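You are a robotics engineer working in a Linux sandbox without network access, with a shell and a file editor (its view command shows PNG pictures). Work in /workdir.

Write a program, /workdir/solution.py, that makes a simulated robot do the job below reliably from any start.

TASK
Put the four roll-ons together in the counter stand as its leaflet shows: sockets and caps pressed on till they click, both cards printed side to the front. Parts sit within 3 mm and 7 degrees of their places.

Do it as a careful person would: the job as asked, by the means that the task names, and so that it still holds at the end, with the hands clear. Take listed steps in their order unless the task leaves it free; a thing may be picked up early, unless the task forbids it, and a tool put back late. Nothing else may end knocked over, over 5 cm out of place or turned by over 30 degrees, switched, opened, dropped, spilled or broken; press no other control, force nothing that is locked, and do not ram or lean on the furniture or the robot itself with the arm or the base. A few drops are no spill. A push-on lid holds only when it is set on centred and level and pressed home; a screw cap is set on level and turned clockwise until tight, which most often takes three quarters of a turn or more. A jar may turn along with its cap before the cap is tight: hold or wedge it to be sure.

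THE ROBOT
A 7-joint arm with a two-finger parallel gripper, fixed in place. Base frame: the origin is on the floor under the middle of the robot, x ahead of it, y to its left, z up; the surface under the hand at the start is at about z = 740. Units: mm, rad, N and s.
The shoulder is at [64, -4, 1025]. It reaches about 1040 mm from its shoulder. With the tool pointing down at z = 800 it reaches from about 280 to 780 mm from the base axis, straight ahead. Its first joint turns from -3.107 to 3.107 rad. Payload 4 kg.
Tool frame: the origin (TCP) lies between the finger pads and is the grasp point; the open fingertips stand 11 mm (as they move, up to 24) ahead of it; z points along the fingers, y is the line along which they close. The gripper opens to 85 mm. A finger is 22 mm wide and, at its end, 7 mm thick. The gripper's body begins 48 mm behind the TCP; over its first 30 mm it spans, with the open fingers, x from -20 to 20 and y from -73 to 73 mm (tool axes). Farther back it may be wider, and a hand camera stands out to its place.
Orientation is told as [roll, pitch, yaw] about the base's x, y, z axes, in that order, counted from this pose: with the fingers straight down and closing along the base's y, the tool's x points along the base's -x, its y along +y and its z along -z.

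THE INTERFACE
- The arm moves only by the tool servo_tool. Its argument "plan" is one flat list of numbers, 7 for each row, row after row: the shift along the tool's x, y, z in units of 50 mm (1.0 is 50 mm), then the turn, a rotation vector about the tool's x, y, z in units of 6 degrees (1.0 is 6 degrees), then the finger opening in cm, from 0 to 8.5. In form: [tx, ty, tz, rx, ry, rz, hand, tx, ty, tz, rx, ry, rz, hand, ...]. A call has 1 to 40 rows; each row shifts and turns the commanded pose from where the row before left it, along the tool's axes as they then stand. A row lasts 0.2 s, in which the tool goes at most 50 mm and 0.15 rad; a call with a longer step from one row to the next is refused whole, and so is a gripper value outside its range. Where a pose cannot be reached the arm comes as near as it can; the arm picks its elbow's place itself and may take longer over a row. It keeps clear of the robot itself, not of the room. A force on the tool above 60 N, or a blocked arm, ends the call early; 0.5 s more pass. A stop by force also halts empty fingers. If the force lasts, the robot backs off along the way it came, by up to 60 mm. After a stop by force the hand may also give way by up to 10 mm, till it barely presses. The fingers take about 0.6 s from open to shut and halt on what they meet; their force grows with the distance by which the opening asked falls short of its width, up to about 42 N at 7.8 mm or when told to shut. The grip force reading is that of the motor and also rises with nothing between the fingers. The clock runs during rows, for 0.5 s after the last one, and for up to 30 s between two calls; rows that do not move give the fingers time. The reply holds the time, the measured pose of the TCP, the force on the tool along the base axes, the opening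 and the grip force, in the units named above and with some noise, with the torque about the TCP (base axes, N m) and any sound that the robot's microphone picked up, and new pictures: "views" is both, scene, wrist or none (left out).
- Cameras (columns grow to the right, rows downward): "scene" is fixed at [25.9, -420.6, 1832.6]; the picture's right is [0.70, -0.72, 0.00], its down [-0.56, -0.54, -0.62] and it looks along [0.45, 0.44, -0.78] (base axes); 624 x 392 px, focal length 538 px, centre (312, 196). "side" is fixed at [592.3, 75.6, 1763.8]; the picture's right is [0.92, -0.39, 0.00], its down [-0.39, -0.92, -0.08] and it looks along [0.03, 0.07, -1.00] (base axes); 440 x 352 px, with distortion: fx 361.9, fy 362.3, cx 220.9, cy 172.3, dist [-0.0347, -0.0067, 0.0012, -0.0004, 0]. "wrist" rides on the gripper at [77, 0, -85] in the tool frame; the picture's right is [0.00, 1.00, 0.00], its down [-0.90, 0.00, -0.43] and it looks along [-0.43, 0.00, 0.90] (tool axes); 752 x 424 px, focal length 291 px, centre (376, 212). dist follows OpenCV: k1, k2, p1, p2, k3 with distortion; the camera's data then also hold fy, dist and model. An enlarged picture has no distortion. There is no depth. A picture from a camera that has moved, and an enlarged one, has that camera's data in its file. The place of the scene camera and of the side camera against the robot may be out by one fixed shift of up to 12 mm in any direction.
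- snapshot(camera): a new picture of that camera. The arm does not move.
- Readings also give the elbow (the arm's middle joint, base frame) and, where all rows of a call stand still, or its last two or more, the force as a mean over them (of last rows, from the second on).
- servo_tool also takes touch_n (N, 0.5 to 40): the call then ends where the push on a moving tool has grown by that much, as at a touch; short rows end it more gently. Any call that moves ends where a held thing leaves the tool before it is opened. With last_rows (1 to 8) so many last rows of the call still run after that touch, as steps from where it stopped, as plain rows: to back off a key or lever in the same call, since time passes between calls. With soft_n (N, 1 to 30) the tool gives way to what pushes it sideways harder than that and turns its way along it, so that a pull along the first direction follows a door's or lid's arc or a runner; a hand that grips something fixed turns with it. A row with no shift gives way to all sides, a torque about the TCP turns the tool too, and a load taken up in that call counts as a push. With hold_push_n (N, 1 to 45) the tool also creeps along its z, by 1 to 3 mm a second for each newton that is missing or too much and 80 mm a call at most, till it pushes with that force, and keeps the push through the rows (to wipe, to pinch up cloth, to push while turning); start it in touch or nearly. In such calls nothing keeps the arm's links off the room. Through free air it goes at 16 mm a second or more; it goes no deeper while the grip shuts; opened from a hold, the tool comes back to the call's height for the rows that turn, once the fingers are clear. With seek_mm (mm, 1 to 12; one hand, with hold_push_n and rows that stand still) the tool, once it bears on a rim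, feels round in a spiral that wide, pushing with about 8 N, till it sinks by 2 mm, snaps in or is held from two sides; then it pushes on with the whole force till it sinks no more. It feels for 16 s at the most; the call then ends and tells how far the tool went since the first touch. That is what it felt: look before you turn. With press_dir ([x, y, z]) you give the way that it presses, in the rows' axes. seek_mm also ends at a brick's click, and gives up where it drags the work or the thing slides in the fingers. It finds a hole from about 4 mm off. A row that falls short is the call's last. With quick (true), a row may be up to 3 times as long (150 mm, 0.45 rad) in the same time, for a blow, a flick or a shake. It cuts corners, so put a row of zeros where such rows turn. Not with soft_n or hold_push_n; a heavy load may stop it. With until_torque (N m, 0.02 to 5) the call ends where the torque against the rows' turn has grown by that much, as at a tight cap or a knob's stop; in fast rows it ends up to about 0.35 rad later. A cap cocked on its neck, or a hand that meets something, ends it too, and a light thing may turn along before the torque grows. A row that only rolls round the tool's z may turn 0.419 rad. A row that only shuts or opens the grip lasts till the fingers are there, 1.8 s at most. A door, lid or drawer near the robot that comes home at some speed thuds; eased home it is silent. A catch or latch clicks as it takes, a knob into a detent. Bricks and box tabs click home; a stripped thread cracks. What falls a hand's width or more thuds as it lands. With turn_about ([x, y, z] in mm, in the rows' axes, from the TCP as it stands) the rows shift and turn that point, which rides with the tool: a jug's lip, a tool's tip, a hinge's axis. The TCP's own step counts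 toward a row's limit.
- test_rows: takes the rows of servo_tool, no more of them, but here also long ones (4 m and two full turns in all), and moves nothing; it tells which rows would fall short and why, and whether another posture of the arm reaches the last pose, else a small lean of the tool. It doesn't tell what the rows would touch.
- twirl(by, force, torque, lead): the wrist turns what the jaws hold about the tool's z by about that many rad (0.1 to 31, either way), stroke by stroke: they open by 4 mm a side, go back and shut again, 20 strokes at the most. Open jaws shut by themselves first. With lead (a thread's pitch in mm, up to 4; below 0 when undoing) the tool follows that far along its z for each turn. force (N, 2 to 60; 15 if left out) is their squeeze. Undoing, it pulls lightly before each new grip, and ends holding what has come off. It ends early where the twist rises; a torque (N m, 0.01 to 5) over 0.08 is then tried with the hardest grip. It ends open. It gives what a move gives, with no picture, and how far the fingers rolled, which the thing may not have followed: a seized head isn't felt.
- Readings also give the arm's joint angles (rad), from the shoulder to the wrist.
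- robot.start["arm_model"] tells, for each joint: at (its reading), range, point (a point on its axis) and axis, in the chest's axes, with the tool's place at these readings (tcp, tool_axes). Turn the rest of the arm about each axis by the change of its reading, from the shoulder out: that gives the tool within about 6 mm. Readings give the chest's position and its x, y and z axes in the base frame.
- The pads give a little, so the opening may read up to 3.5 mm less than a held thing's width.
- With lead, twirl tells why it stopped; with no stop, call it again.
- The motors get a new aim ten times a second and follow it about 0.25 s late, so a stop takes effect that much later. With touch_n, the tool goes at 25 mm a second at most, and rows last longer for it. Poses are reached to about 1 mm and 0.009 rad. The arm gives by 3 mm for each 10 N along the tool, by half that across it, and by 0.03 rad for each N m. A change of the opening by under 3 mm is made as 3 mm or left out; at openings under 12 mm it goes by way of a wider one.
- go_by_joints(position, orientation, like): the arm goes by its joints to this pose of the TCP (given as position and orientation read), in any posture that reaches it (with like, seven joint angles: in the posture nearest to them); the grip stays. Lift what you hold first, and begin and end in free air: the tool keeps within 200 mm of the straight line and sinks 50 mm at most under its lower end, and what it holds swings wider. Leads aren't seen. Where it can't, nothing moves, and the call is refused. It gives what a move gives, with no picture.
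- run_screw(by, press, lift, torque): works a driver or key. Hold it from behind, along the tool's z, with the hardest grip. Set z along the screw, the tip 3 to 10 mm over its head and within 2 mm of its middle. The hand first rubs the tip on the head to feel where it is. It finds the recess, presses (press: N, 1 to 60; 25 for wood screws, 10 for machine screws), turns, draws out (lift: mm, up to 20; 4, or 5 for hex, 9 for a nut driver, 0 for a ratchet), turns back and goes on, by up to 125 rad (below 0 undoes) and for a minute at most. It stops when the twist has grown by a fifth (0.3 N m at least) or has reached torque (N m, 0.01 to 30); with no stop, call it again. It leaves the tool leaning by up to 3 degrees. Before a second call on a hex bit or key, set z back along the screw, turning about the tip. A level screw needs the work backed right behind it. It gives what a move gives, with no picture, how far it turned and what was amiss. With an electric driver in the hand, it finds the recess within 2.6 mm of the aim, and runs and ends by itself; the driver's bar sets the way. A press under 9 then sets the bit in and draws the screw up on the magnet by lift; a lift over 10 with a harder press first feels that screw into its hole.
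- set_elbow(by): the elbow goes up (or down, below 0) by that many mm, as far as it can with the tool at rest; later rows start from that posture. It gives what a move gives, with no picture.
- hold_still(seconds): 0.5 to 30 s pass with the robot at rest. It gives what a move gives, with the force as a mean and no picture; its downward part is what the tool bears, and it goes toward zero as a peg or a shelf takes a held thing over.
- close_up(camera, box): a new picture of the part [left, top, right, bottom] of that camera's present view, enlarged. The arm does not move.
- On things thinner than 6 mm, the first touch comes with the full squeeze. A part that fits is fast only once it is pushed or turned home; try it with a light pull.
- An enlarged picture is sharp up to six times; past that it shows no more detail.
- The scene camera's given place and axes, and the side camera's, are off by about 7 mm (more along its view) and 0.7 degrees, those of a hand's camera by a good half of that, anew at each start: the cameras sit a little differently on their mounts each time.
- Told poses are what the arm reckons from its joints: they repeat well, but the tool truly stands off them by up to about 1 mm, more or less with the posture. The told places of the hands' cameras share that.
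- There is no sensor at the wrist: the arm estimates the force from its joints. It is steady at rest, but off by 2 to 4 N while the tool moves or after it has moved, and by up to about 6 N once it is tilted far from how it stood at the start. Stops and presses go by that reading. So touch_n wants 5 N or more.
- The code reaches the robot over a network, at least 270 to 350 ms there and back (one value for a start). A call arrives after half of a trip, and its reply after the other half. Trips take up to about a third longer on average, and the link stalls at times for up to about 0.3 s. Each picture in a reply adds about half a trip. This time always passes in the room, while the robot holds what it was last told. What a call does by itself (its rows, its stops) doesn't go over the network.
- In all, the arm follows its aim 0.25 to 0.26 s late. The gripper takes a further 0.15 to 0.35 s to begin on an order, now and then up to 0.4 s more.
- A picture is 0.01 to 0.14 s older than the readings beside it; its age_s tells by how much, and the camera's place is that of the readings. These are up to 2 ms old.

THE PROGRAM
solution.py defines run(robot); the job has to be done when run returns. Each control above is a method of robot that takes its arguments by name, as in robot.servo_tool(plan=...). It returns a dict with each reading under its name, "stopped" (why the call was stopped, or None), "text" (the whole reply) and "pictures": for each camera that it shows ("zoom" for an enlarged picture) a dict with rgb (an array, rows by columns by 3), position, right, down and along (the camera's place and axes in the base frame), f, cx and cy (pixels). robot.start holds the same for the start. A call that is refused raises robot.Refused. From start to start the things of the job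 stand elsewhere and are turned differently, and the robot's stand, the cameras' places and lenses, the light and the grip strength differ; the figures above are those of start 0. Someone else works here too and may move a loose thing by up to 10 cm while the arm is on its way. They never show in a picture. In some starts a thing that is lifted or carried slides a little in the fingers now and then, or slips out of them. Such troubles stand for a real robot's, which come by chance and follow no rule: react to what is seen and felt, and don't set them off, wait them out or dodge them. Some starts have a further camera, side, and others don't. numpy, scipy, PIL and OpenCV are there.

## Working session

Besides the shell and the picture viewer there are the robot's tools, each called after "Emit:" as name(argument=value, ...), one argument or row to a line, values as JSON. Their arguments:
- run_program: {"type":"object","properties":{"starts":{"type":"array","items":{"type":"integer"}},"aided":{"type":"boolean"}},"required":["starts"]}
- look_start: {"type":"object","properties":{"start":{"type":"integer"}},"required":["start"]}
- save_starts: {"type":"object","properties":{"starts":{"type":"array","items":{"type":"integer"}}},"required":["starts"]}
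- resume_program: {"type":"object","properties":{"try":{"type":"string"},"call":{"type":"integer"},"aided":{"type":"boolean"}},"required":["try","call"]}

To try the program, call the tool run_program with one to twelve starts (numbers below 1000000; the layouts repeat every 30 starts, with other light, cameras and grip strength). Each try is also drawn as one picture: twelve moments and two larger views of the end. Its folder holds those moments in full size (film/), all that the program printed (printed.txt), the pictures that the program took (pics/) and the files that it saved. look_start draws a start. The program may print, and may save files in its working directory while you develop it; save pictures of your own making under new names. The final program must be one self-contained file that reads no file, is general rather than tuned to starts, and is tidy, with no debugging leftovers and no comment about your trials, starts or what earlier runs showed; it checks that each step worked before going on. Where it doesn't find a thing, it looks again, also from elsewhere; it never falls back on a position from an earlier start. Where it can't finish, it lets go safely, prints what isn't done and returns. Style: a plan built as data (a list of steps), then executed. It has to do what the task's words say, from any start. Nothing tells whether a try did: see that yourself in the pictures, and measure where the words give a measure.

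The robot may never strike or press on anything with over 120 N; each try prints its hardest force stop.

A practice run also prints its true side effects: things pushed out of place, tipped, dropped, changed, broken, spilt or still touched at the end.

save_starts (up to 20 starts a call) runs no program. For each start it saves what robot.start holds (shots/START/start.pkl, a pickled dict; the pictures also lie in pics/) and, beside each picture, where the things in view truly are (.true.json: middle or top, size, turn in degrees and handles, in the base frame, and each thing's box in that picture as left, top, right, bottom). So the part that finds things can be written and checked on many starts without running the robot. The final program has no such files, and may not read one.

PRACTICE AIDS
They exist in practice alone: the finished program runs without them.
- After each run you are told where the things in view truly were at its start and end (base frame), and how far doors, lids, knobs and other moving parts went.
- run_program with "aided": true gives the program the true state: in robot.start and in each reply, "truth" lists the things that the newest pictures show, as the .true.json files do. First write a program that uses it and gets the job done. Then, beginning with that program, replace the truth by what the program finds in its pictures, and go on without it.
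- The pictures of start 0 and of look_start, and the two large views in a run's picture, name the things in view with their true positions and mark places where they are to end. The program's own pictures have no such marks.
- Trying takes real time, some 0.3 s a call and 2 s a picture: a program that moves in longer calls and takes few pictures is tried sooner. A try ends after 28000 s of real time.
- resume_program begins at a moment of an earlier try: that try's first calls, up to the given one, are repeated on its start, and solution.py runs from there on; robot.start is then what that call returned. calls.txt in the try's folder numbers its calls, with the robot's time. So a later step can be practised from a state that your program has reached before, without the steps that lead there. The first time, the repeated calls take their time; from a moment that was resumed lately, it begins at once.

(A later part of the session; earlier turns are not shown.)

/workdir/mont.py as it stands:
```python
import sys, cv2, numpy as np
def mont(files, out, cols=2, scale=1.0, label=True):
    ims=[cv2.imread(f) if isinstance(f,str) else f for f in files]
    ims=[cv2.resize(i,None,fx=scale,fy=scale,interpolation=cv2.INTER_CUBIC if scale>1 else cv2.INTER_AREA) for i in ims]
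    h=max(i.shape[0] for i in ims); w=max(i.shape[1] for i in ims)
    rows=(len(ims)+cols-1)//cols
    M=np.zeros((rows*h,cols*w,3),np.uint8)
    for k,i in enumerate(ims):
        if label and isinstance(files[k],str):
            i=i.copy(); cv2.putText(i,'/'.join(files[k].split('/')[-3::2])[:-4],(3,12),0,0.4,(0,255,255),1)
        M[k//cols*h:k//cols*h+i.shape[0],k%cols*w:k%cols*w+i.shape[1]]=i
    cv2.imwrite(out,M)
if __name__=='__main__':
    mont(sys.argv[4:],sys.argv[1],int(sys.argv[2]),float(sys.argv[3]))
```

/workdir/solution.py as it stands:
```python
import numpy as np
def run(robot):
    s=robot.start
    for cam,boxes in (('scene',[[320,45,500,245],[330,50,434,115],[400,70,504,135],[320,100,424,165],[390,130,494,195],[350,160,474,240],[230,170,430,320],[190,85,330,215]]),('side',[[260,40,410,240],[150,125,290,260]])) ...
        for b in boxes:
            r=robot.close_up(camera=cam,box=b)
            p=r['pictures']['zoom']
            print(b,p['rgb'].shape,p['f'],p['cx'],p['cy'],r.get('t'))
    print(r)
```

View /workdir/v/a.png

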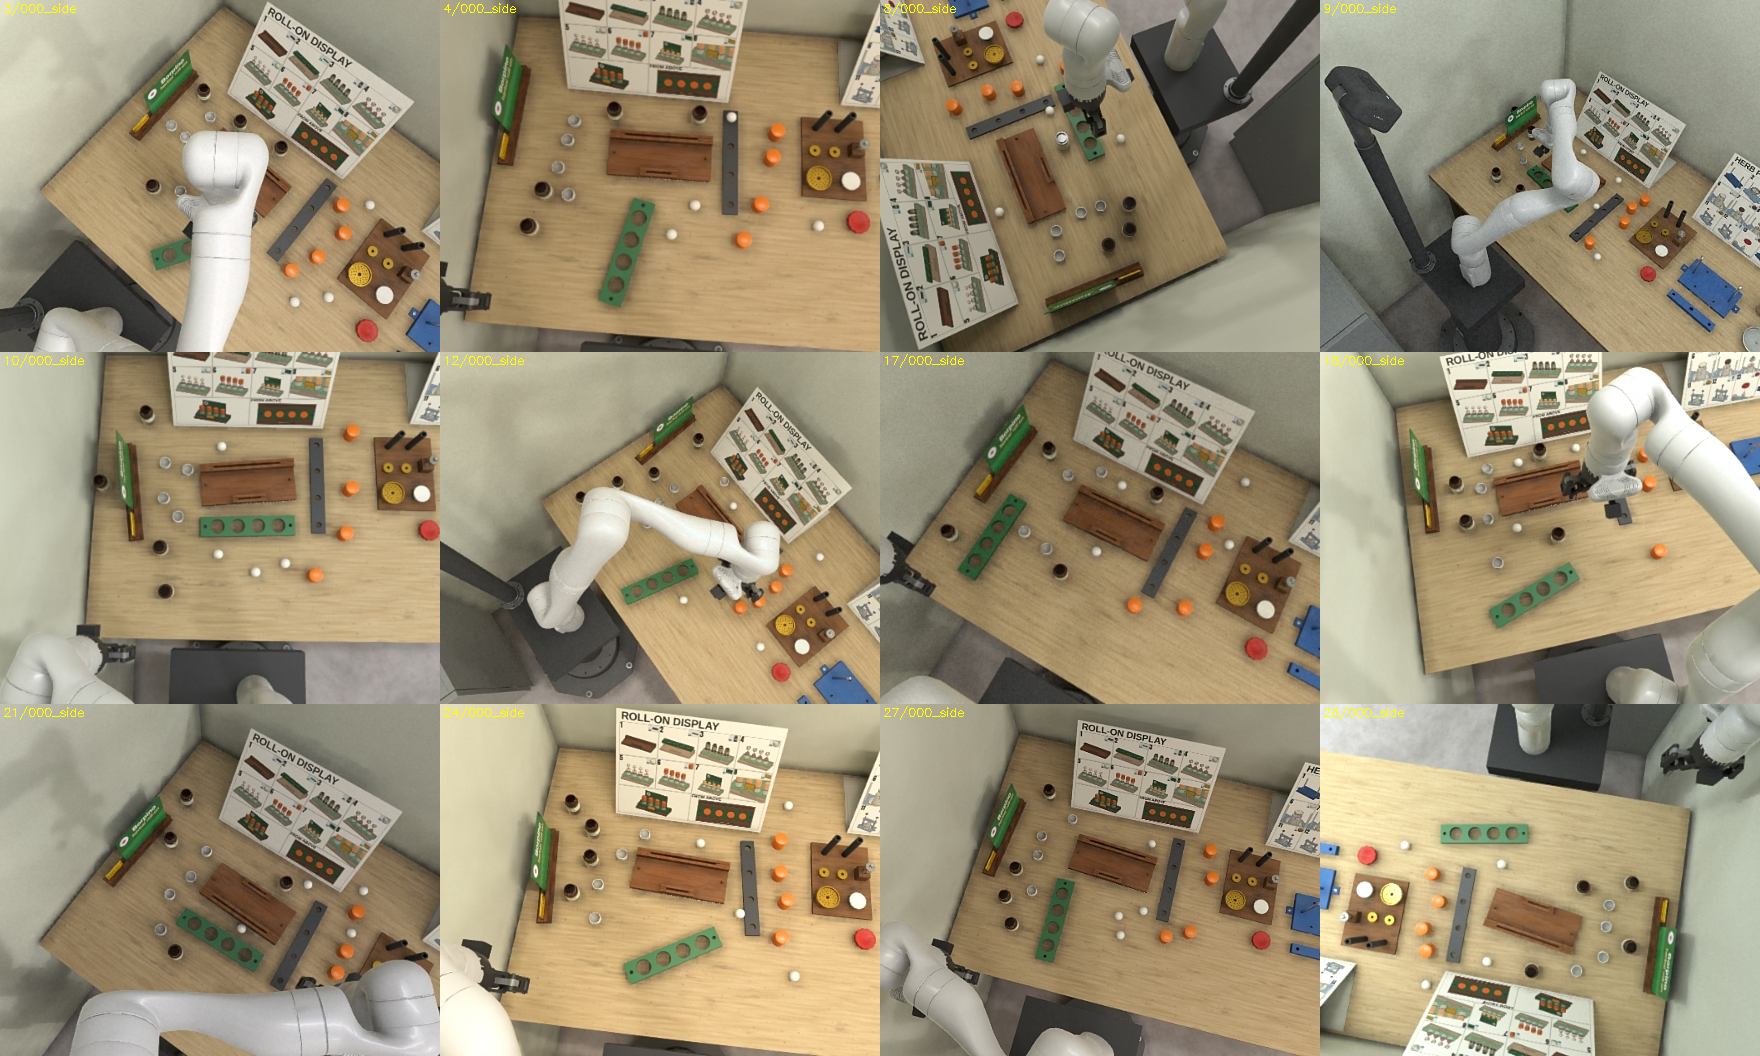

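```bash
cd /workdir; mkdir -p dev; cat > dev/xlib.py <<'E'
import numpy as np, pickle
from scipy.spatial.transform import Rotation as Rot
R0=np.diag([-1.,1,-1])
def Rz(a): return Rot.from_euler('z',a).as_matrix()
def Ry(a): return Rot.from_euler('y',a).as_matrix()
def Rx(a): return Rot.from_euler('x',a).as_matrix()
def tool(yaw=0,pitch=0,roll=0):
    return Rz(np.radians(yaw))@Ry(np.radians(pitch))@Rx(np.radians(roll))@R0
class X:
    def __init__(s,robot):
        s.r=robot; s.log=[]; s.take(robot.start,'start'); s.w=min(8.5,robot.start['width']/10)
    def take(s,r,tag=''):
        if 'position' in r:
            s.last=r; s.p=np.array(r['position']); s.R=Rot.from_euler('xyz',r['orientation']).as_matrix()@R0
            print(len(s.log),tag,r['t'],r['position'],r['orientation'],'F',r['ft_force'],'w',r['width'],r['finger_force'],r['stopped'],{k:v for k,v in r.items() if k not in('stopped','text','t','position','orientation','ft_force','moment','width','finger_force','joint angles','elbow','chest position','chest axes','pictures','arm_model','truth')})
        s.log.append((tag,r,s.p.copy(),s.R.copy()))
        return r
    def rows(s,p,R,w=None,step=40,astep=0.13,still=0):
        if w is not None: s.w=w/10
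        p=np.array(p,float); R=s.R if R is None else R
        rv=Rot.from_matrix(s.R.T@R).as_rotvec()
        n=int(max(1,np.ceil(np.linalg.norm(p-s.p)/step),np.ceil(np.linalg.norm(rv)/astep)))
        out=[];Rc=s.R
        for i in range(n):
            out+=list(Rc.T@(p-s.p)/n/50)+list(rv/n/np.radians(6))+[s.w]
            Rc=Rc@Rot.from_rotvec(rv/n).as_matrix()
        out+=[0,0,0,0,0,0,s.w]*still
        return [float(v) for v in out]
    def go(s,p,R=None,w=None,step=40,still=0,tag='',**kw):
        r=s.take(s.r.servo_tool(plan=s.rows(p,R,w,step,still=still),**kw),tag or 'go')
        print('     err',(s.p-p).round(1), '' if R is None else Rot.from_matrix(s.R@R.T).as_rotvec().round(4))
        return r
    def grip(s,w,n=1,**kw):
        s.w=w/10
        return s.take(s.r.servo_tool(plan=[0,0,0,0,0,0,s.w]*n,**kw),'grip')
    def snap(s,cam='wrist'):
        r=s.take(s.r.snapshot(camera=cam),'snap'); 
        if cam=='wrist': s.cam=r['pictures']['wrist']
        return r['pictures'][cam]
    def zoom(s,P,half,cam='wrist',c=None):
        c=c or s.cam
        d=np.array(P)-c['position']; z=d@c['along']; u=c['cx']+c['f']*(d@c['right'])/z; v=c['cy']+c['f']*(d@c['down'])/z
        h=c['f']*half/z; H,W=c['rgb'].shape[:2]; hw=h*W/H
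        u=np.clip(u,hw,W-hw); v=np.clip(v,h,H-h)
        return s.take(s.r.close_up(camera=cam,box=[int(max(0,u-hw)),int(max(0,v-h)),int(min(W,u+hw)),int(min(H,v+h))]),'zoom')['pictures']['zoom']
    def save(s): pickle.dump(s.log,open('log.pkl','wb'))
E
cat > dev/x1.py <<'E'
def run(robot):
    x=X(robot)
    sc=robot.start['pictures']['scene']
    try:
        x.go([560,120,1050],tool(0,0),views='wrist'); x.snap()
        x.go([580,120,880],tool(0,0)); x.snap()
        x.zoom([615,120,756],80); x.zoom([615,230,756],30); x.zoom([615,10,756],30); x.zoom([575,120,756],30); x.zoom([660,120,756],30)
        x.zoom([580,120,960],130,'scene',sc)
        x.go([580,120,880],tool(90,0)); x.snap()
        x.zoom([580,120,960],130,'scene',sc)
        x.zoom([615,120,756],80)
        x.go([500,300,900],tool(45,-30)); x.snap()
        x.zoom([534,319,750],22); x.zoom([514,373,750],22); x.zoom([617,369,772],45); x.zoom([452,400,772],45); x.zoom([600,460,790],90)
        x.go([420,150,900],tool(0,0)); x.snap()
        x.zoom([464,150,756],80)
        x.grip(37); x.snap(); x.grip(0); x.snap()
        x.go([420,-140,850],tool(0,-30)); x.snap()
        x.zoom([447,-140,760],30); x.zoom([510,-184,752],25)
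    finally: x.save()
E
cat dev/xlib.py dev/x1.py > solution.py
```

```text
(no output)
```

Emit:
run_program(
  starts=[0],
)

```text
start 0: the program ran to its end; ended at 34 s after 32 calls; force stops 0; side effects: none; picture: runs/004_start0/film.png
truly, at the start (base frame, mm): wooden counter stand middle [615.0, 120.0, 756.0], turned -90.0 degrees; green well plate middle [464.0, 150.0, 748.0], turned 65.0 degrees; green header card middle [678.0, 467.0, 810.0], turned 2.0 degrees; yellow ticket middle [544.0, 460.0, 768.0], turned 2.0 degrees; brown roll-on bottle middle [617.0, 369.0, 772.0], turned 122.0 degrees; white roller ball middle [510.0, -184.0, 752.0], turned 31.0 degrees; brown roll-on bottle middle [452.0, 400.0, 772.0], turned 119.0 degrees; white roller ball middle [771.0, -160.0, 752.0], turned -103.0 degrees; brown roll-on bottle middle [717.0, 382.0, 772.0], turned 1.0 degrees; white roller ball middle [712.0, 253.0, 752.0], turned -112.0 degrees; brown roll-on bottle middle [844.0, 378.0, 772.0], turned 86.0 degrees; white roller ball middle [724.0, 171.0, 752.0], turned -45.0 degrees; white ball socket middle [514.0, 373.0, 750.0], turned -82.0 degrees; orange cap middle [447.0, -140.0, 760.0], turned -120.0 degrees; white ball socket middle [534.0, 319.0, 750.0], turned 29.0 degrees; orange cap middle [569.0, -140.0, 760.0], turned -81.0 degrees
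truly, at the end (base frame, mm): wooden counter stand middle [615.0, 120.0, 756.0], turned -90.0 degrees; green well plate middle [464.0, 150.0, 748.0], turned 65.0 degrees; green header card middle [678.0, 467.0, 810.0], turned 2.0 degrees; yellow ticket middle [544.0, 460.0, 768.0], turned 2.0 degrees; brown roll-on bottle middle [617.0, 369.0, 772.0], turned 122.0 degrees; white roller ball middle [510.0, -184.0, 752.0], turned 31.0 degrees; brown roll-on bottle middle [452.0, 400.0, 772.0], turned 119.0 degrees; white roller ball middle [771.0, -160.0, 752.0], turned -103.0 degrees; brown roll-on bottle middle [717.0, 382.0, 772.0], turned 1.0 degrees; white roller ball middle [712.0, 253.0, 752.0], turned -112.0 degrees; brown roll-on bottle middle [844.0, 378.0, 772.0], turned 86.0 degrees; white roller ball middle [724.0, 171.0, 752.0], turned -45.0 degrees; white ball socket middle [514.0, 373.0, 750.0], turned -82.0 degrees; orange cap middle [447.0, -140.0, 760.0], turned -120.0 degrees; white ball socket middle [534.0, 319.0, 750.0], turned 29.0 degrees; orange cap middle [569.0, -140.0, 760.0], turned -81.0 degrees
0 start 0.0 [337.8, 293.0, 1050.7] [0.0, 0.003, 0.0] F [0.0, 0.0, 0.0] w 85.3 0.0 None {}
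1 go 2.3 [561.0, 119.7, 1050.2] [0.004, 0.005, 0.001] F [0.7, -0.1, 0.8] w 85.3 0.0 None {"joints allow a turn about the tool's z of": [6.283, -0.175]}
     err [ 1.  -0.3  0.2] [0.004 0.005 0.001]
3 go 4.9 [579.8, 119.5, 880.4] [-0.007, -0.005, -0.002] F [1.1, 0.8, 2.9] w 85.3 0.0 None {"joints allow a turn about the tool's z of": [6.283, -0.873]}
     err [-0.2 -0.5  0.4] [-0.007 -0.005 -0.002]
11 go 12.4 [579.9, 119.2, 880.1] [0.0, -0.005, 1.044] F [2.3, -0.1, 1.1] w 85.3 0.2 None {'out of reach, approached as far as the arm can': 'row 10 (row 10: joint 6, 7 at its end (1 is at the shoulder); short by 1.0 mm and 0.122 rad)', "joints allow a turn about the tool's z of": [6.109, 0.0]}
     err [-0.1 -0.8  0.1] [ 0.0049 -0.0013 -0.5268]
15 go 16.8 [499.8, 299.9, 899.1] [-0.005, -0.518, 0.792] F [1.2, -0.1, 2.1] w 85.3 0.1 None {"joints allow a turn about the tool's z of": [5.236, -0.873]}
     err [-0.2 -0.1 -0.9] [-0.007   0.0009  0.0041]
22 go 22.9 [419.6, 150.0, 899.5] [0.0, -0.002, -0.007] F [1.1, 0.8, 2.1] w 85.3 0.1 None {"joints allow a turn about the tool's z of": [6.283, -1.571]}
     err [-0.4  0.  -0.5] [-0.    -0.002 -0.007]
25 grip 25.7 [419.8, 150.2, 899.5] [0.0, -0.003, -0.005] F [1.2, 0.9, 2.1] w 37.6 0.2 None {'mean force': [1.22, 0.88, 2.05], "joints allow a turn about the tool's z of": [6.283, -1.571]}
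27 grip 27.7 [419.8, 150.2, 899.5] [0.0, -0.003, -0.005] F [1.1, 0.9, 2.0] w 0.0 34.0 None {'mean force': [1.2, 0.89, 2.04], "joints allow a turn about the tool's z of": [6.283, -1.571]}
29 go 31.6 [420.2, -139.2, 848.6] [0.002, -0.525, 0.002] F [1.6, -0.6, 0.6] w 0.0 33.3 None {"joints allow a turn about the tool's z of": [5.061, -0.873]}
     err [ 0.2  0.8 -1.4] [ 0.0017 -0.0014  0.003 ]
```

```bash
cd /workdir; ls runs/004_start0 runs/004_start0/pics | tr '\n' ' '; P=runs/004_start0/pics; python3 -c "
import pickle
for tag,r,p,R in pickle.load(open('runs/004_start0/log.pkl','rb')):
    if 'joint angles' in r: print(tag,r['position'],r['orientation'],r['joint angles'],r['elbow'])
print(r['text'])
"; python3 mont.py v/a.png 2 1 $P/00[2-9]_*.png
```

```text
runs/004_start0: calls.txt film film.png log.pkl pics printed.txt solution.py  runs/004_start0/pics: 000_scene.json 000_scene.png 000_side.json 000_side.png 000_wrist.json 000_wrist.png 001_wrist.json 001_wrist.png 002_wrist.json 002_wrist.png 004_wrist.json 004_wrist.png 006_zoom.json 006_zoom.png 007_zoom.json 007_zoom.png 008_zoom.json 008_zoom.png 009_zoom.json 009_zoom.png 010_zoom.json 010_zoom.png 011_zoom.json 011_zoom.png 014_wrist.json 014_wrist.png 015_zoom.json 015_zoom.png 016_zoom.json 016_zoom.png 018_wrist.json 018_wrist.png 019_zoom.json 019_zoom.png 021_zoom.json 021_zoom.png 022_zoom.json 022_zoom.png 023_zoom.json 023_zoom.png 024_zoom.json 024_zoom.png 027_wrist.json 027_wrist.png 028_zoom.json 028_zoom.png 030_wrist.json 030_wrist.png 032_wrist.json 032_wrist.png 035_wrist.json 035_wrist.png 036_zoom.json 036_zoom.png 037_zoom.json 037_zoom.png start [337.8, 293.0, 1050.7] [0.0, 0.003, 0.0] [0.749, 0.241, -0.075, 1.567, 0.016, 1.337, 2.316] [137.1, 64.0, 1433.9]
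go [561.0, 119.7, 1050.2] [0.004, 0.005, 0.001] [0.269, 0.504, 0.072, 1.173, -0.04, 1.47, 2.941] [258.1, 49.0, 1393.0]
go [579.8, 119.5, 880.4] [-0.007, -0.005, -0.002] [0.211, 0.679, -0.03, 1.438, 0.031, 1.023, 2.889] [318.9, 50.0, 1353.1]
go [579.9, 119.2, 880.1] [0.0, -0.005, 1.044] [-0.283, 1.548, -2.047, 1.415, 1.625, 2.04, 3.061] [459.9, -131.9, 1039.8]
go [499.8, 299.9, 899.1] [-0.005, -0.518, 0.792] [-0.222, 1.429, -1.887, 1.97, 1.749, 1.515, 2.171] [462.9, -105.0, 1090.0]
go [419.6, 150.0, 899.5] [0.0, -0.002, -0.007] [-0.38, 1.264, -1.838, 1.895, 1.192, 1.714, 1.552] [426.0, -161.0, 1157.9]
grip [419.8, 150.2, 899.5] [0.0, -0.003, -0.005] [-0.379, 1.264, -1.838, 1.894, 1.194, 1.714, 1.553] [426.0, -160.1, 1158.1]
grip [419.8, 150.2, 899.5] [0.0, -0.003, -0.005] [-0.379, 1.264, -1.838, 1.894, 1.194, 1.714, 1.553] [426.0, -160.1, 1158.1]
go [420.2, -139.2, 848.6] [0.002, -0.525, 0.002] [-1.323, 1.621, -2.028, 2.438, 1.723, 1.66, 2.087] [149.1, -411.0, 1009.0]
6.90 times; it has an f, cx and cy of its own
```

View /workdir/v/a.png

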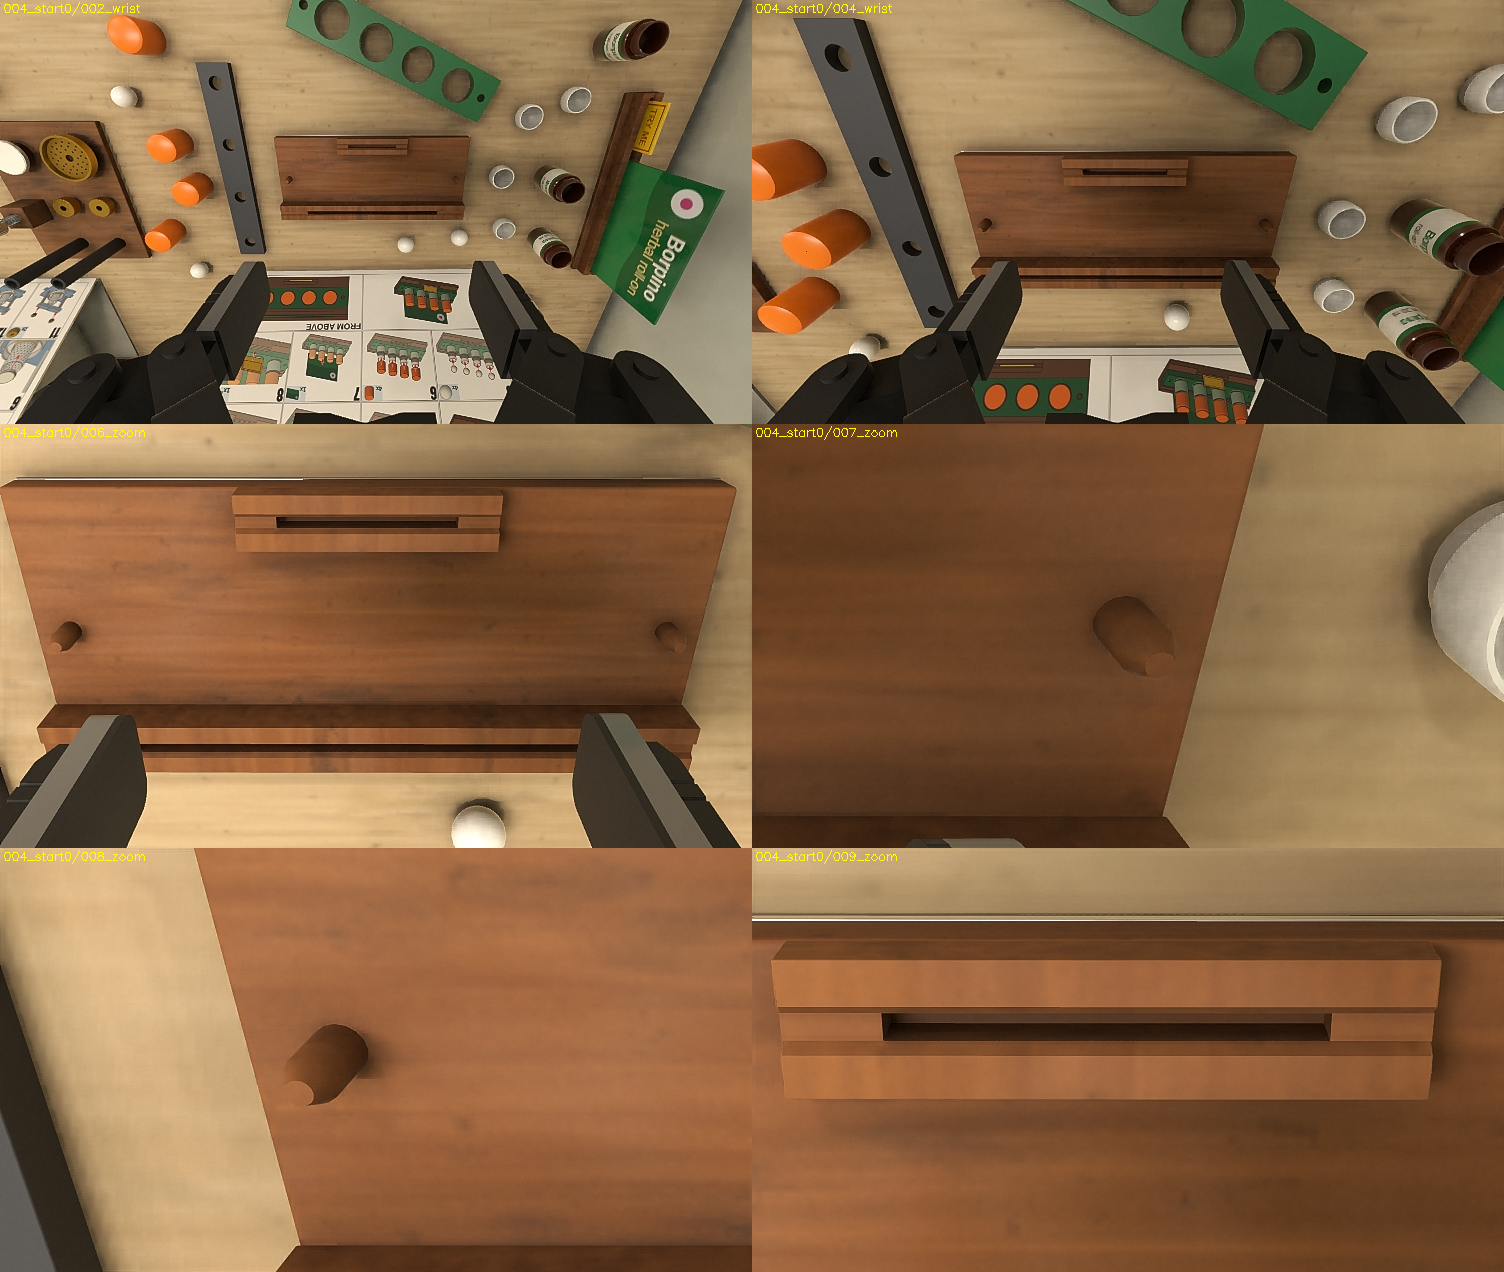

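```bash
cd /workdir; P=runs/004_start0/pics; python3 mont.py v/a.png 2 1 $P/011_*.png $P/015_*.png $P/01[89]*.png $P/02[1-4]*.png $P/03[267]*.png $P/028*.png
```

```text
(no output)
```

View /workdir/v/a.png

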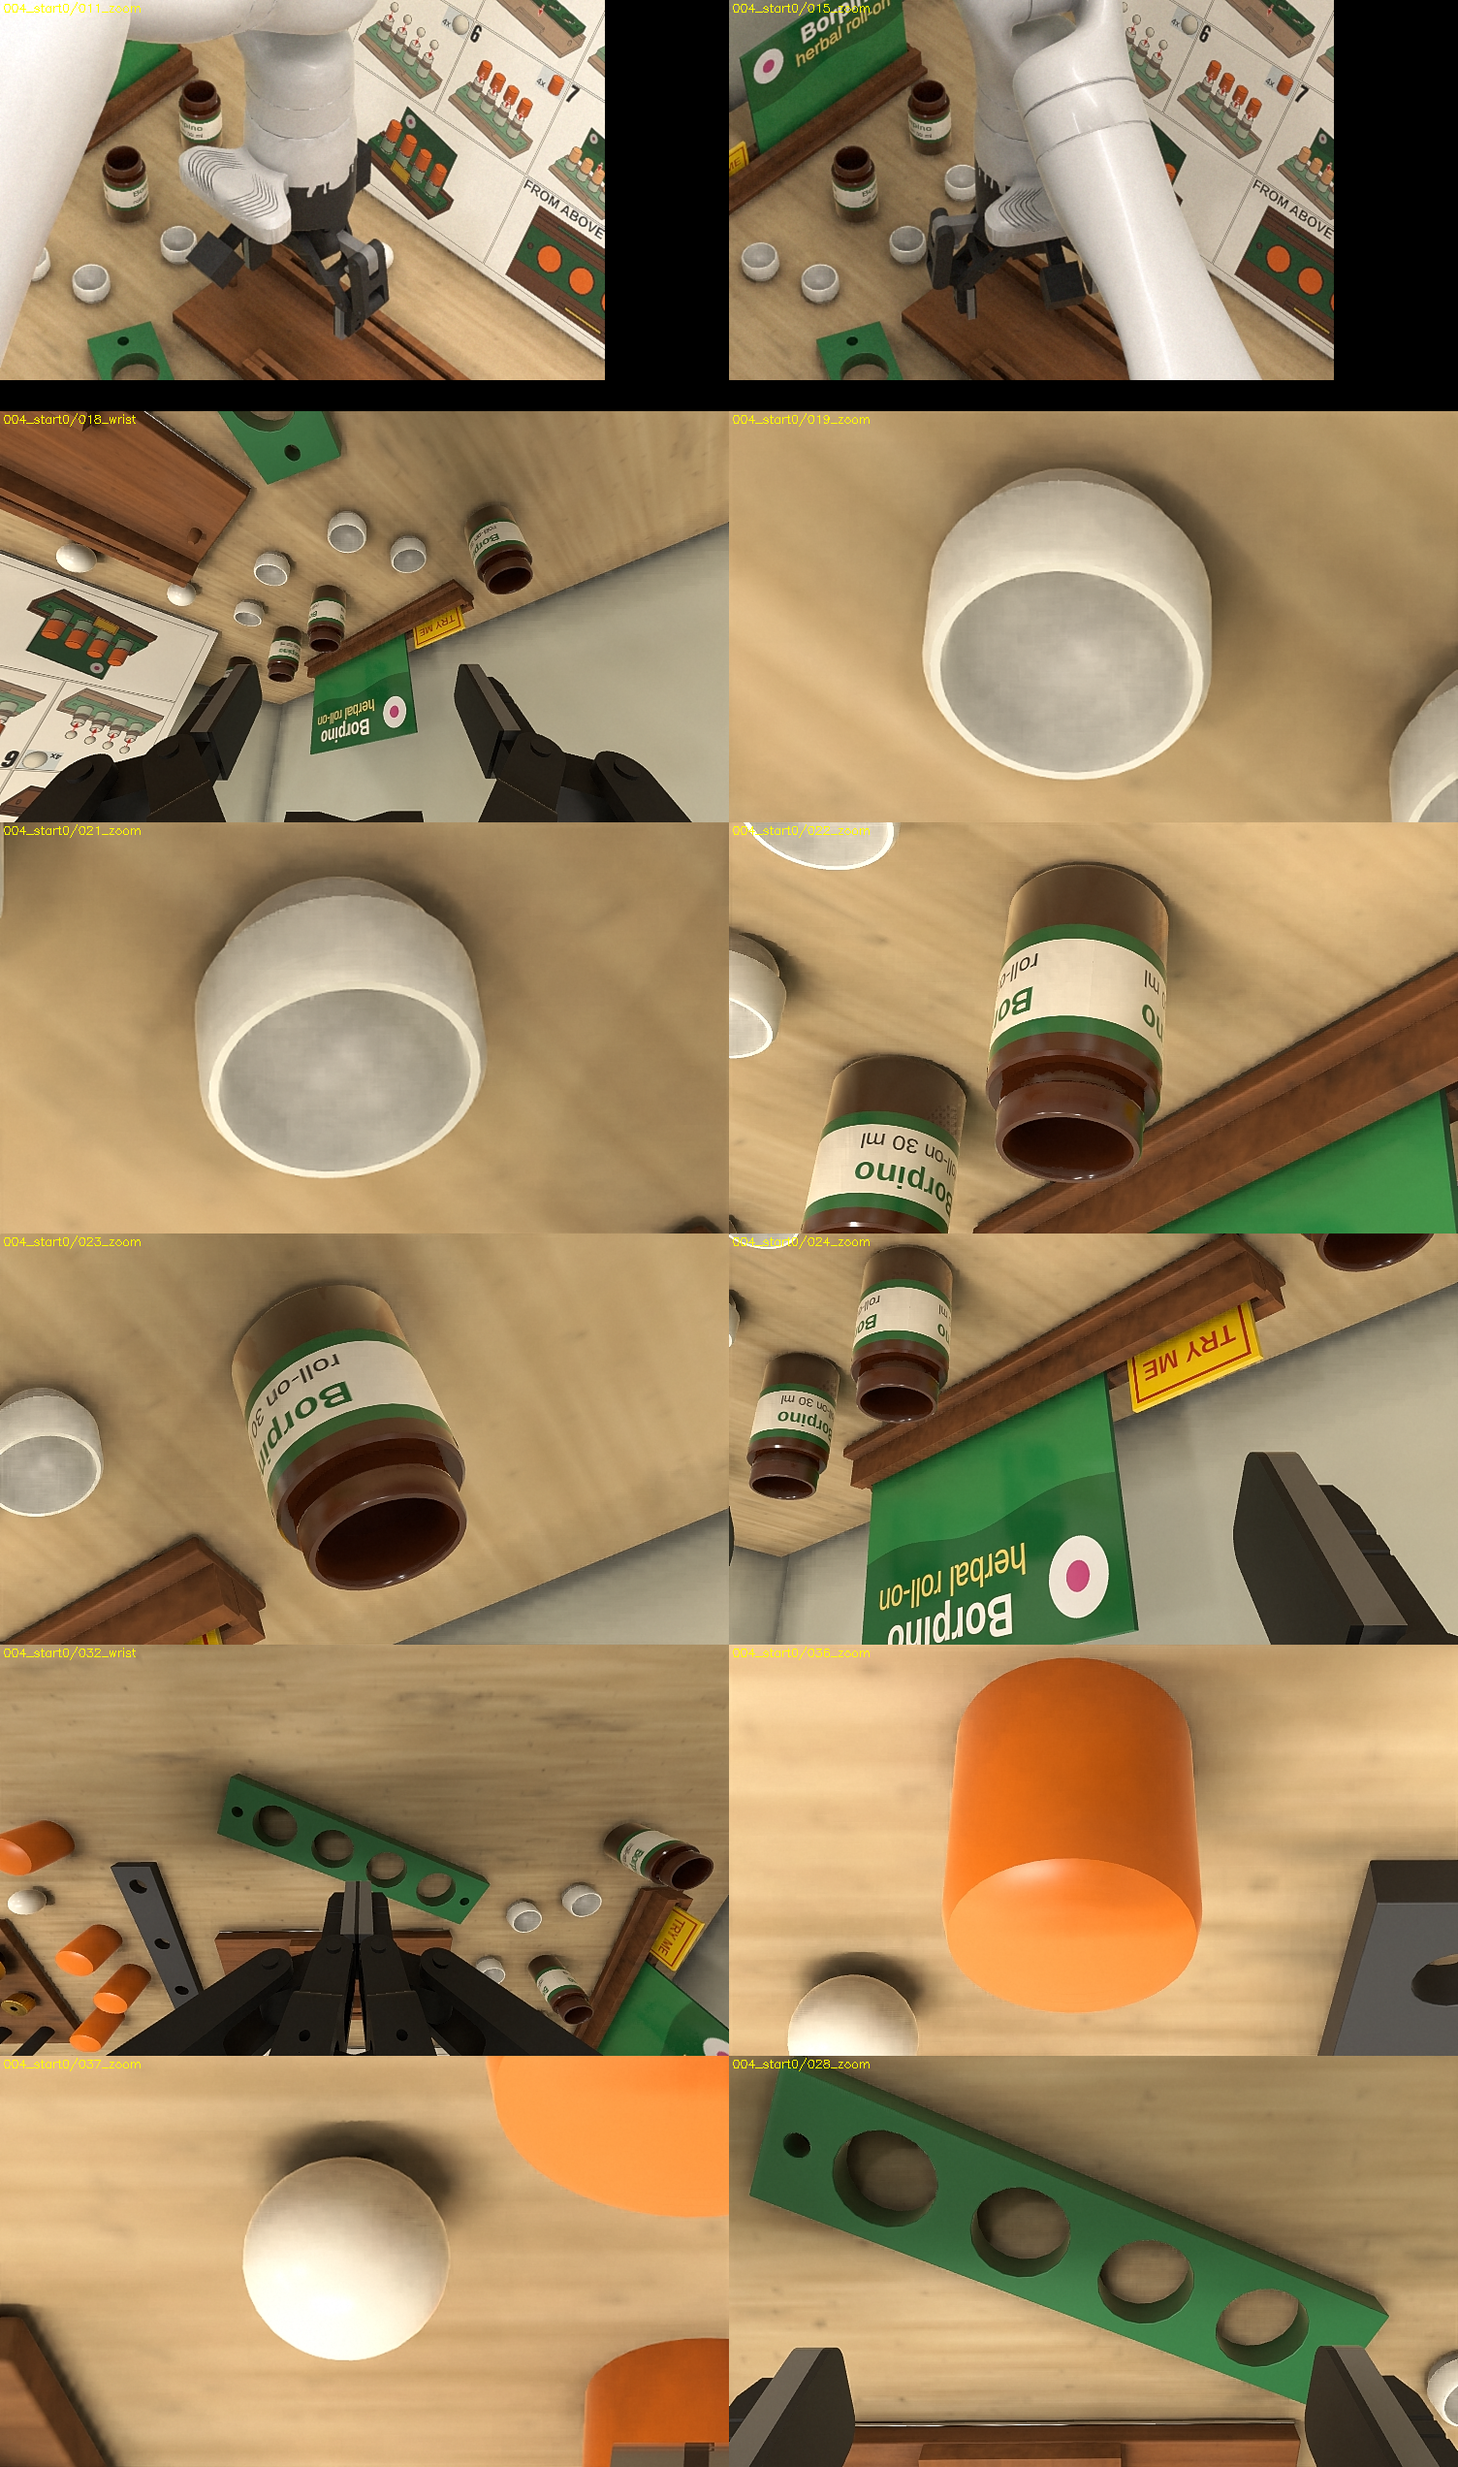

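```bash
cd /workdir
cat > dev/xlib.py <<'E'
import numpy as np, pickle
from scipy.spatial.transform import Rotation as Rot
R0=np.diag([-1.,1,-1])
def Rz(a): return Rot.from_euler('z',a).as_matrix()
def tool(psi,lean=(0,0)):
    "lean: horizontal direction the fingers point to, length = angle (deg)"
    l=np.radians(lean)
    return Rot.from_rotvec([l[1],-l[0],0]).as_matrix()@Rz(np.radians(psi))@R0
def split(R,near):
    z=R[:,2]; h=np.hypot(z[0],z[1]); lean=np.degrees(np.arctan2(h,-z[2]))*z[:2]/max(h,1e-9)
    M=tool(0,lean).T@R
    psi=-np.degrees(np.arctan2(M[1,0],M[0,0]))
    return psi+360*round((near-psi)/360),lean
class X:
    def __init__(s,robot):
        s.r=robot; s.log=[]; s.take(robot.start,'start'); s.w=min(8.5,robot.start['width']/10)
    def take(s,r,tag=''):
        if 'position' in r:
            s.last=r; s.p=np.array(r['position']); s.R=Rot.from_euler('xyz',r['orientation']).as_matrix()@R0
            q=r['joint angles']; s.psi,s.lean=split(s.R,np.degrees(q[0]+q[2]+q[6])-180)
            if not getattr(s,'quiet',0): print(len(s.log),tag,r['t'],r['position'],round(s.psi,2),s.lean.round(2),'F',r['ft_force'],'w',r['width'],r['finger_force'],r['stopped'],np.round(q,2).tolist(),{k:v for k,v in r.items() if k not in("joints allow a turn about the tool's z of",'stopped','text','t','position','orientation','ft_force','moment','width','finger_force','joint angles','elbow','chest position','chest axes','pictures','arm_model','truth')} or '')
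        s.log.append((tag,r,s.p.copy(),s.R.copy()))
        return r
    def rows(s,p,psi,lean,w=None,step=40,astep=7.5,still=0):
        if w is not None: s.w=w/10
        p=np.array(p,float); psi=s.psi if psi is None else psi; lean=s.lean if lean is None else np.array(lean,float)
        n=int(max(1,np.ceil(np.linalg.norm(p-s.p)/step),np.ceil(np.hypot(psi-s.psi,np.linalg.norm(lean-s.lean))/astep)))
        out=[];Rc=s.R
        for i in range(1,n+1):
            Rn=tool(s.psi+(psi-s.psi)*i/n,s.lean+(lean-s.lean)*i/n)
            out+=list(Rc.T@(p-s.p)/n/50)+list(Rot.from_matrix(Rc.T@Rn).as_rotvec()/np.radians(6))+[s.w]
            Rc=Rn
        out+=[0,0,0,0,0,0,s.w]*still
        return [float(v) for v in out]
    def go(s,p,psi=None,lean=None,w=None,step=40,still=0,tag='',**kw):
        rows=s.rows(p,psi,lean,w,step,still=still)
        while len(rows)>280:
            s.take(s.r.servo_tool(plan=rows[:280]),'part'); rows=s.rows(p,psi,lean,w,step,still=still)
        return s.take(s.r.servo_tool(plan=rows,**kw),tag or 'go')
    def rel(s,d,n=1,**kw):
        return s.take(s.r.servo_tool(plan=[float(v) for v in list(s.R.T@np.array(d)/n/50)+[0,0,0,s.w]]*n,**kw),'rel%s'%(d,))
    def grip(s,w,n=1,**kw):
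        s.w=w/10
        return s.take(s.r.servo_tool(plan=[0,0,0,0,0,0,s.w]*n,**kw),'grip')
    def snap(s,cam='wrist'):
        r=s.take(s.r.snapshot(camera=cam),'snap'); 
        if cam=='wrist': s.cam=r['pictures']['wrist']
        return r['pictures'][cam]
    def box(s,b,cam='wrist'):
        return s.take(s.r.close_up(camera=cam,box=b),'zoom' if cam=='wrist' else 'zoom_'+cam)['pictures']['zoom']
    def zoom(s,P,half,cam='wrist',c=None):
        c=c or s.cam
        d=np.array(P)-c['position']; z=d@c['along']; u=c['cx']+c['f']*(d@c['right'])/z; v=c['cy']+c['f']*(d@c['down'])/z
        h=c['f']*half/z; H,W=c['rgb'].shape[:2]; hw=h*W/H
        u=np.clip(u,hw,W-hw); v=np.clip(v,h,H-h)
        return s.box([int(max(0,u-hw)),int(max(0,v-h)),int(min(W,u+hw)),int(min(H,v+h))],cam)
    def save(s): pickle.dump(s.log,open('log.pkl','wb'))
E
cat > dev/x2.py <<'E'
def run(robot):
    x=X(robot)
    sc=robot.start['pictures']['scene']
    try:
        x.go([560,120,1050],-90,(0,0)); x.snap()
        x.go([615,120,880],-90,(0,0))
        for k in range(3): x.rel([0,0,0])
        for k in range(3): x.go([615,120,880],-90,(0,0))
        for d in ([.3,0,0],[.3,0,0],[.3,0,0],[-.5,0,0],[-.5,0,0],[0,.5,0],[0,.5,0],[0,-1,0],[0,0,-10],[0,0,-10],[0,0,20]): x.rel(d)
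        x.snap(); x.zoom([615,120,756],100); x.box([170,240,330,350]); x.box([420,240,580,350]); x.zoom([615,120,950],120,'scene',sc)
        x.go([615,120,880],-180,(0,0)); x.snap(); x.zoom([615,120,756],80); x.zoom([615,120,950],120,'scene',sc)
        x.go([615,120,880],-270,(0,0)); x.snap(); x.zoom([615,120,756],100)
        x.go([560,120,850],-180,(45,0)); x.snap(); x.zoom([615,120,756],80); x.zoom([615,230,756],30); x.zoom([575,120,756],30)
        x.go([560,-20,870],-180,(20,20)); x.snap(); x.zoom([615,120,756],80); x.zoom([615,10,756],40)
        x.go([480,150,900],-180,(20,0)); x.snap(); x.zoom([464,150,756],85)
        x.go([500,250,830],-140,(40,50)); x.snap(); x.zoom([534,319,750],18); x.zoom([617,369,772],42); x.zoom([544,460,768],40); x.zoom([678,467,810],90)
        x.go([500,250,900],-140,(40,50))
        x.go([560,380,950],-160,(20,5)); x.snap(); x.zoom([534,319,750],22); x.zoom([617,369,790],30); x.zoom([600,460,770],80)
        x.go([600,100,1100],-180,(25,0)); x.snap()
        x.go([600,-200,1100],-200,(25,0)); x.snap()
        x.go([600,330,1100],-160,(25,0)); x.snap()
    finally: x.save()
E
cat dev/xlib.py dev/x2.py > solution.py
```

```text
(no output)
```

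Emit:
run_program(
  starts=[0],
)

```text
start 0: the program ran to its end; ended at 73 s after 62 calls; force stops 0; side effects: none; picture: runs/005_start0/film.png
truly, at the start (base frame, mm): wooden counter stand middle [615.0, 120.0, 756.0], turned -90.0 degrees; green well plate middle [464.0, 150.0, 748.0], turned 65.0 degrees; green header card middle [678.0, 467.0, 810.0], turned 2.0 degrees; yellow ticket middle [544.0, 460.0, 768.0], turned 2.0 degrees; brown roll-on bottle middle [617.0, 369.0, 772.0], turned 122.0 degrees; white roller ball middle [510.0, -184.0, 752.0], turned 31.0 degrees; brown roll-on bottle middle [452.0, 400.0, 772.0], turned 119.0 degrees; white roller ball middle [771.0, -160.0, 752.0], turned -103.0 degrees; brown roll-on bottle middle [717.0, 382.0, 772.0], turned 1.0 degrees; white roller ball middle [712.0, 253.0, 752.0], turned -112.0 degrees; brown roll-on bottle middle [844.0, 378.0, 772.0], turned 86.0 degrees; white roller ball middle [724.0, 171.0, 752.0], turned -45.0 degrees; white ball socket middle [514.0, 373.0, 750.0], turned -82.0 degrees; orange cap middle [447.0, -140.0, 760.0], turned -120.0 degrees; white ball socket middle [534.0, 319.0, 750.0], turned 29.0 degrees; orange cap middle [569.0, -140.0, 760.0], turned -81.0 degrees
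truly, at the end (base frame, mm): wooden counter stand middle [615.0, 120.0, 756.0], turned -90.0 degrees; green well plate middle [464.0, 150.0, 748.0], turned 65.0 degrees; green header card middle [678.0, 467.0, 810.0], turned 2.0 degrees; yellow ticket middle [544.0, 460.0, 768.0], turned 2.0 degrees; brown roll-on bottle middle [617.0, 369.0, 772.0], turned 122.0 degrees; white roller ball middle [510.0, -184.0, 752.0], turned 31.0 degrees; brown roll-on bottle middle [452.0, 400.0, 772.0], turned 119.0 degrees; white roller ball middle [771.0, -160.0, 752.0], turned -103.0 degrees; brown roll-on bottle middle [717.0, 382.0, 772.0], turned 1.0 degrees; white roller ball middle [712.0, 253.0, 752.0], turned -112.0 degrees; brown roll-on bottle middle [844.0, 378.0, 772.0], turned 86.0 degrees; white roller ball middle [724.0, 171.0, 752.0], turned -45.0 degrees; white ball socket middle [514.0, 373.0, 750.0], turned -82.0 degrees; orange cap middle [447.0, -140.0, 760.0], turned -120.0 degrees; white ball socket middle [534.0, 319.0, 750.0], turned 29.0 degrees; orange cap middle [569.0, -140.0, 760.0], turned -81.0 degrees
23, 1.12, 1.53] 
14 rel[-0.5, 0, 0] 17.9 [616.0, 120.4, 879.7] -89.67 [0.11 0.  ] F [0.5, -0.1, 1.2] w 85.3 0.1 None [0.37, 0.76, 0.3, 1.3, -0.23, 1.12, 1.53] 
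15 rel[0, 0.5, 0] 18.9 [615.3, 121.4, 879.7] -89.67 [0.11 0.  ] F [0.6, -0.1, 0.5] w 85.3 0.2 None [0.37, 0.76, 0.3, 1.3, -0.23, 1.12, 1.52] 
16 rel[0, 0.5, 0] 20.1 [615.4, 121.2, 879.8] -89.67 [0.11 0.  ] F [0.6, -0.1, 0.6] w 85.3 0.0 None [0.37, 0.76, 0.3, 1.3, -0.23, 1.12, 1.52] 
17 rel[0, -1, 0] 21.2 [615.4, 121.2, 879.8] -89.67 [0.11 0.  ] F [0.7, 0.0, 0.5] w 85.3 0.0 None [0.37, 0.76, 0.3, 1.3, -0.23, 1.12, 1.52] 
18 rel[0, 0, -10] 22.4 [614.6, 120.5, 869.6] -89.78 [0.11 0.  ] F [-0.5, -1.3, 2.6] w 85.3 0.0 None [0.37, 0.77, 0.3, 1.31, -0.23, 1.09, 1.53] 
19 rel[0, 0, -10] 23.7 [615.4, 120.5, 859.5] -89.78 [0.11 0.  ] F [0.7, -0.3, 2.4] w 85.3 0.0 None [0.37, 0.78, 0.29, 1.32, -0.23, 1.07, 1.53] 
20 rel[0, 0, 20] 24.8 [615.5, 120.1, 880.0] -89.67 [0.23 0.  ] F [1.8, 0.3, 1.4] w 85.3 0.2 None [0.36, 0.76, 0.29, 1.3, -0.22, 1.11, 1.52] 
26 go 31.0 [615.2, 120.3, 879.6] -180.21 [-0.17  0.29] F [0.9, 0.2, 0.9] w 85.3 0.1 None [0.55, 0.82, 0.67, 1.3, -0.52, 1.2, 0.15] 
30 go 35.9 [615.7, 120.6, 879.7] -269.82 [ 0.   -0.17] F [0.8, 0.4, 2.2] w 85.3 0.1 None [0.7, 0.93, 1.03, 1.31, -0.78, 1.32, -1.25] 
33 go 40.9 [559.8, 120.4, 850.9] -180.0 [44.98  0.18] F [1.3, -0.5, 2.0] w 85.3 0.0 None [0.38, 0.59, -0.03, 2.32, -0.55, -0.58, 0.19] 
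38 go 45.2 [559.2, -20.0, 870.9] -179.86 [19.97 19.91] F [1.5, 1.1, 1.9] w 85.3 0.1 None [-0.79, 0.66, -0.72, 1.9, -0.0, 0.44, 0.25] 
42 go 48.9 [481.2, 150.3, 899.9] -180.4 [19.82 -0.25] F [1.2, 0.8, 0.3] w 85.3 0.1 None [0.44, 0.33, 0.0, 2.06, 0.34, 0.45, -0.74] 
45 go 53.1 [499.5, 249.8, 829.3] -139.66 [39.91 50.02] F [2.3, -0.3, 1.8] w 85.3 0.1 None [-0.05, 0.97, -0.22, 2.42, 0.66, -1.17, 0.13] 
51 go 57.3 [499.6, 249.9, 900.2] -140.64 [40.32 49.95] F [3.4, 0.3, -0.2] w 85.3 0.0 None [-0.08, 0.72, -0.27, 2.45, 0.7, -1.0, -0.05] 
52 go 60.2 [560.1, 380.3, 949.8] -159.79 [19.87  5.09] F [1.5, 0.0, 1.9] w 85.3 0.0 None [0.74, 0.62, 0.02, 1.38, 0.2, 0.84, -0.48] 
57 go 65.2 [599.6, 100.7, 1101.3] -179.68 [24.98  0.14] F [0.5, 0.3, 1.4] w 85.3 0.1 None [0.32, 0.26, 0.12, 1.47, 0.07, 0.99, -0.24] 
59 go 68.3 [599.4, -200.5, 1100.4] -200.09 [2.5e+01 1.0e-02] F [0.8, 0.0, 2.9] w 85.3 0.0 None [-0.29, 0.35, 0.25, 1.36, -0.33, 1.08, 0.26] 
61 go 72.6 [601.7, 329.9, 1098.1] -160.43 [25.09 -0.49] F [-0.3, -0.7, 2.7] w 85.3 0.0 None [0.71, 0.53, 0.06, 1.07, 0.26, 1.21, -0.38]
```

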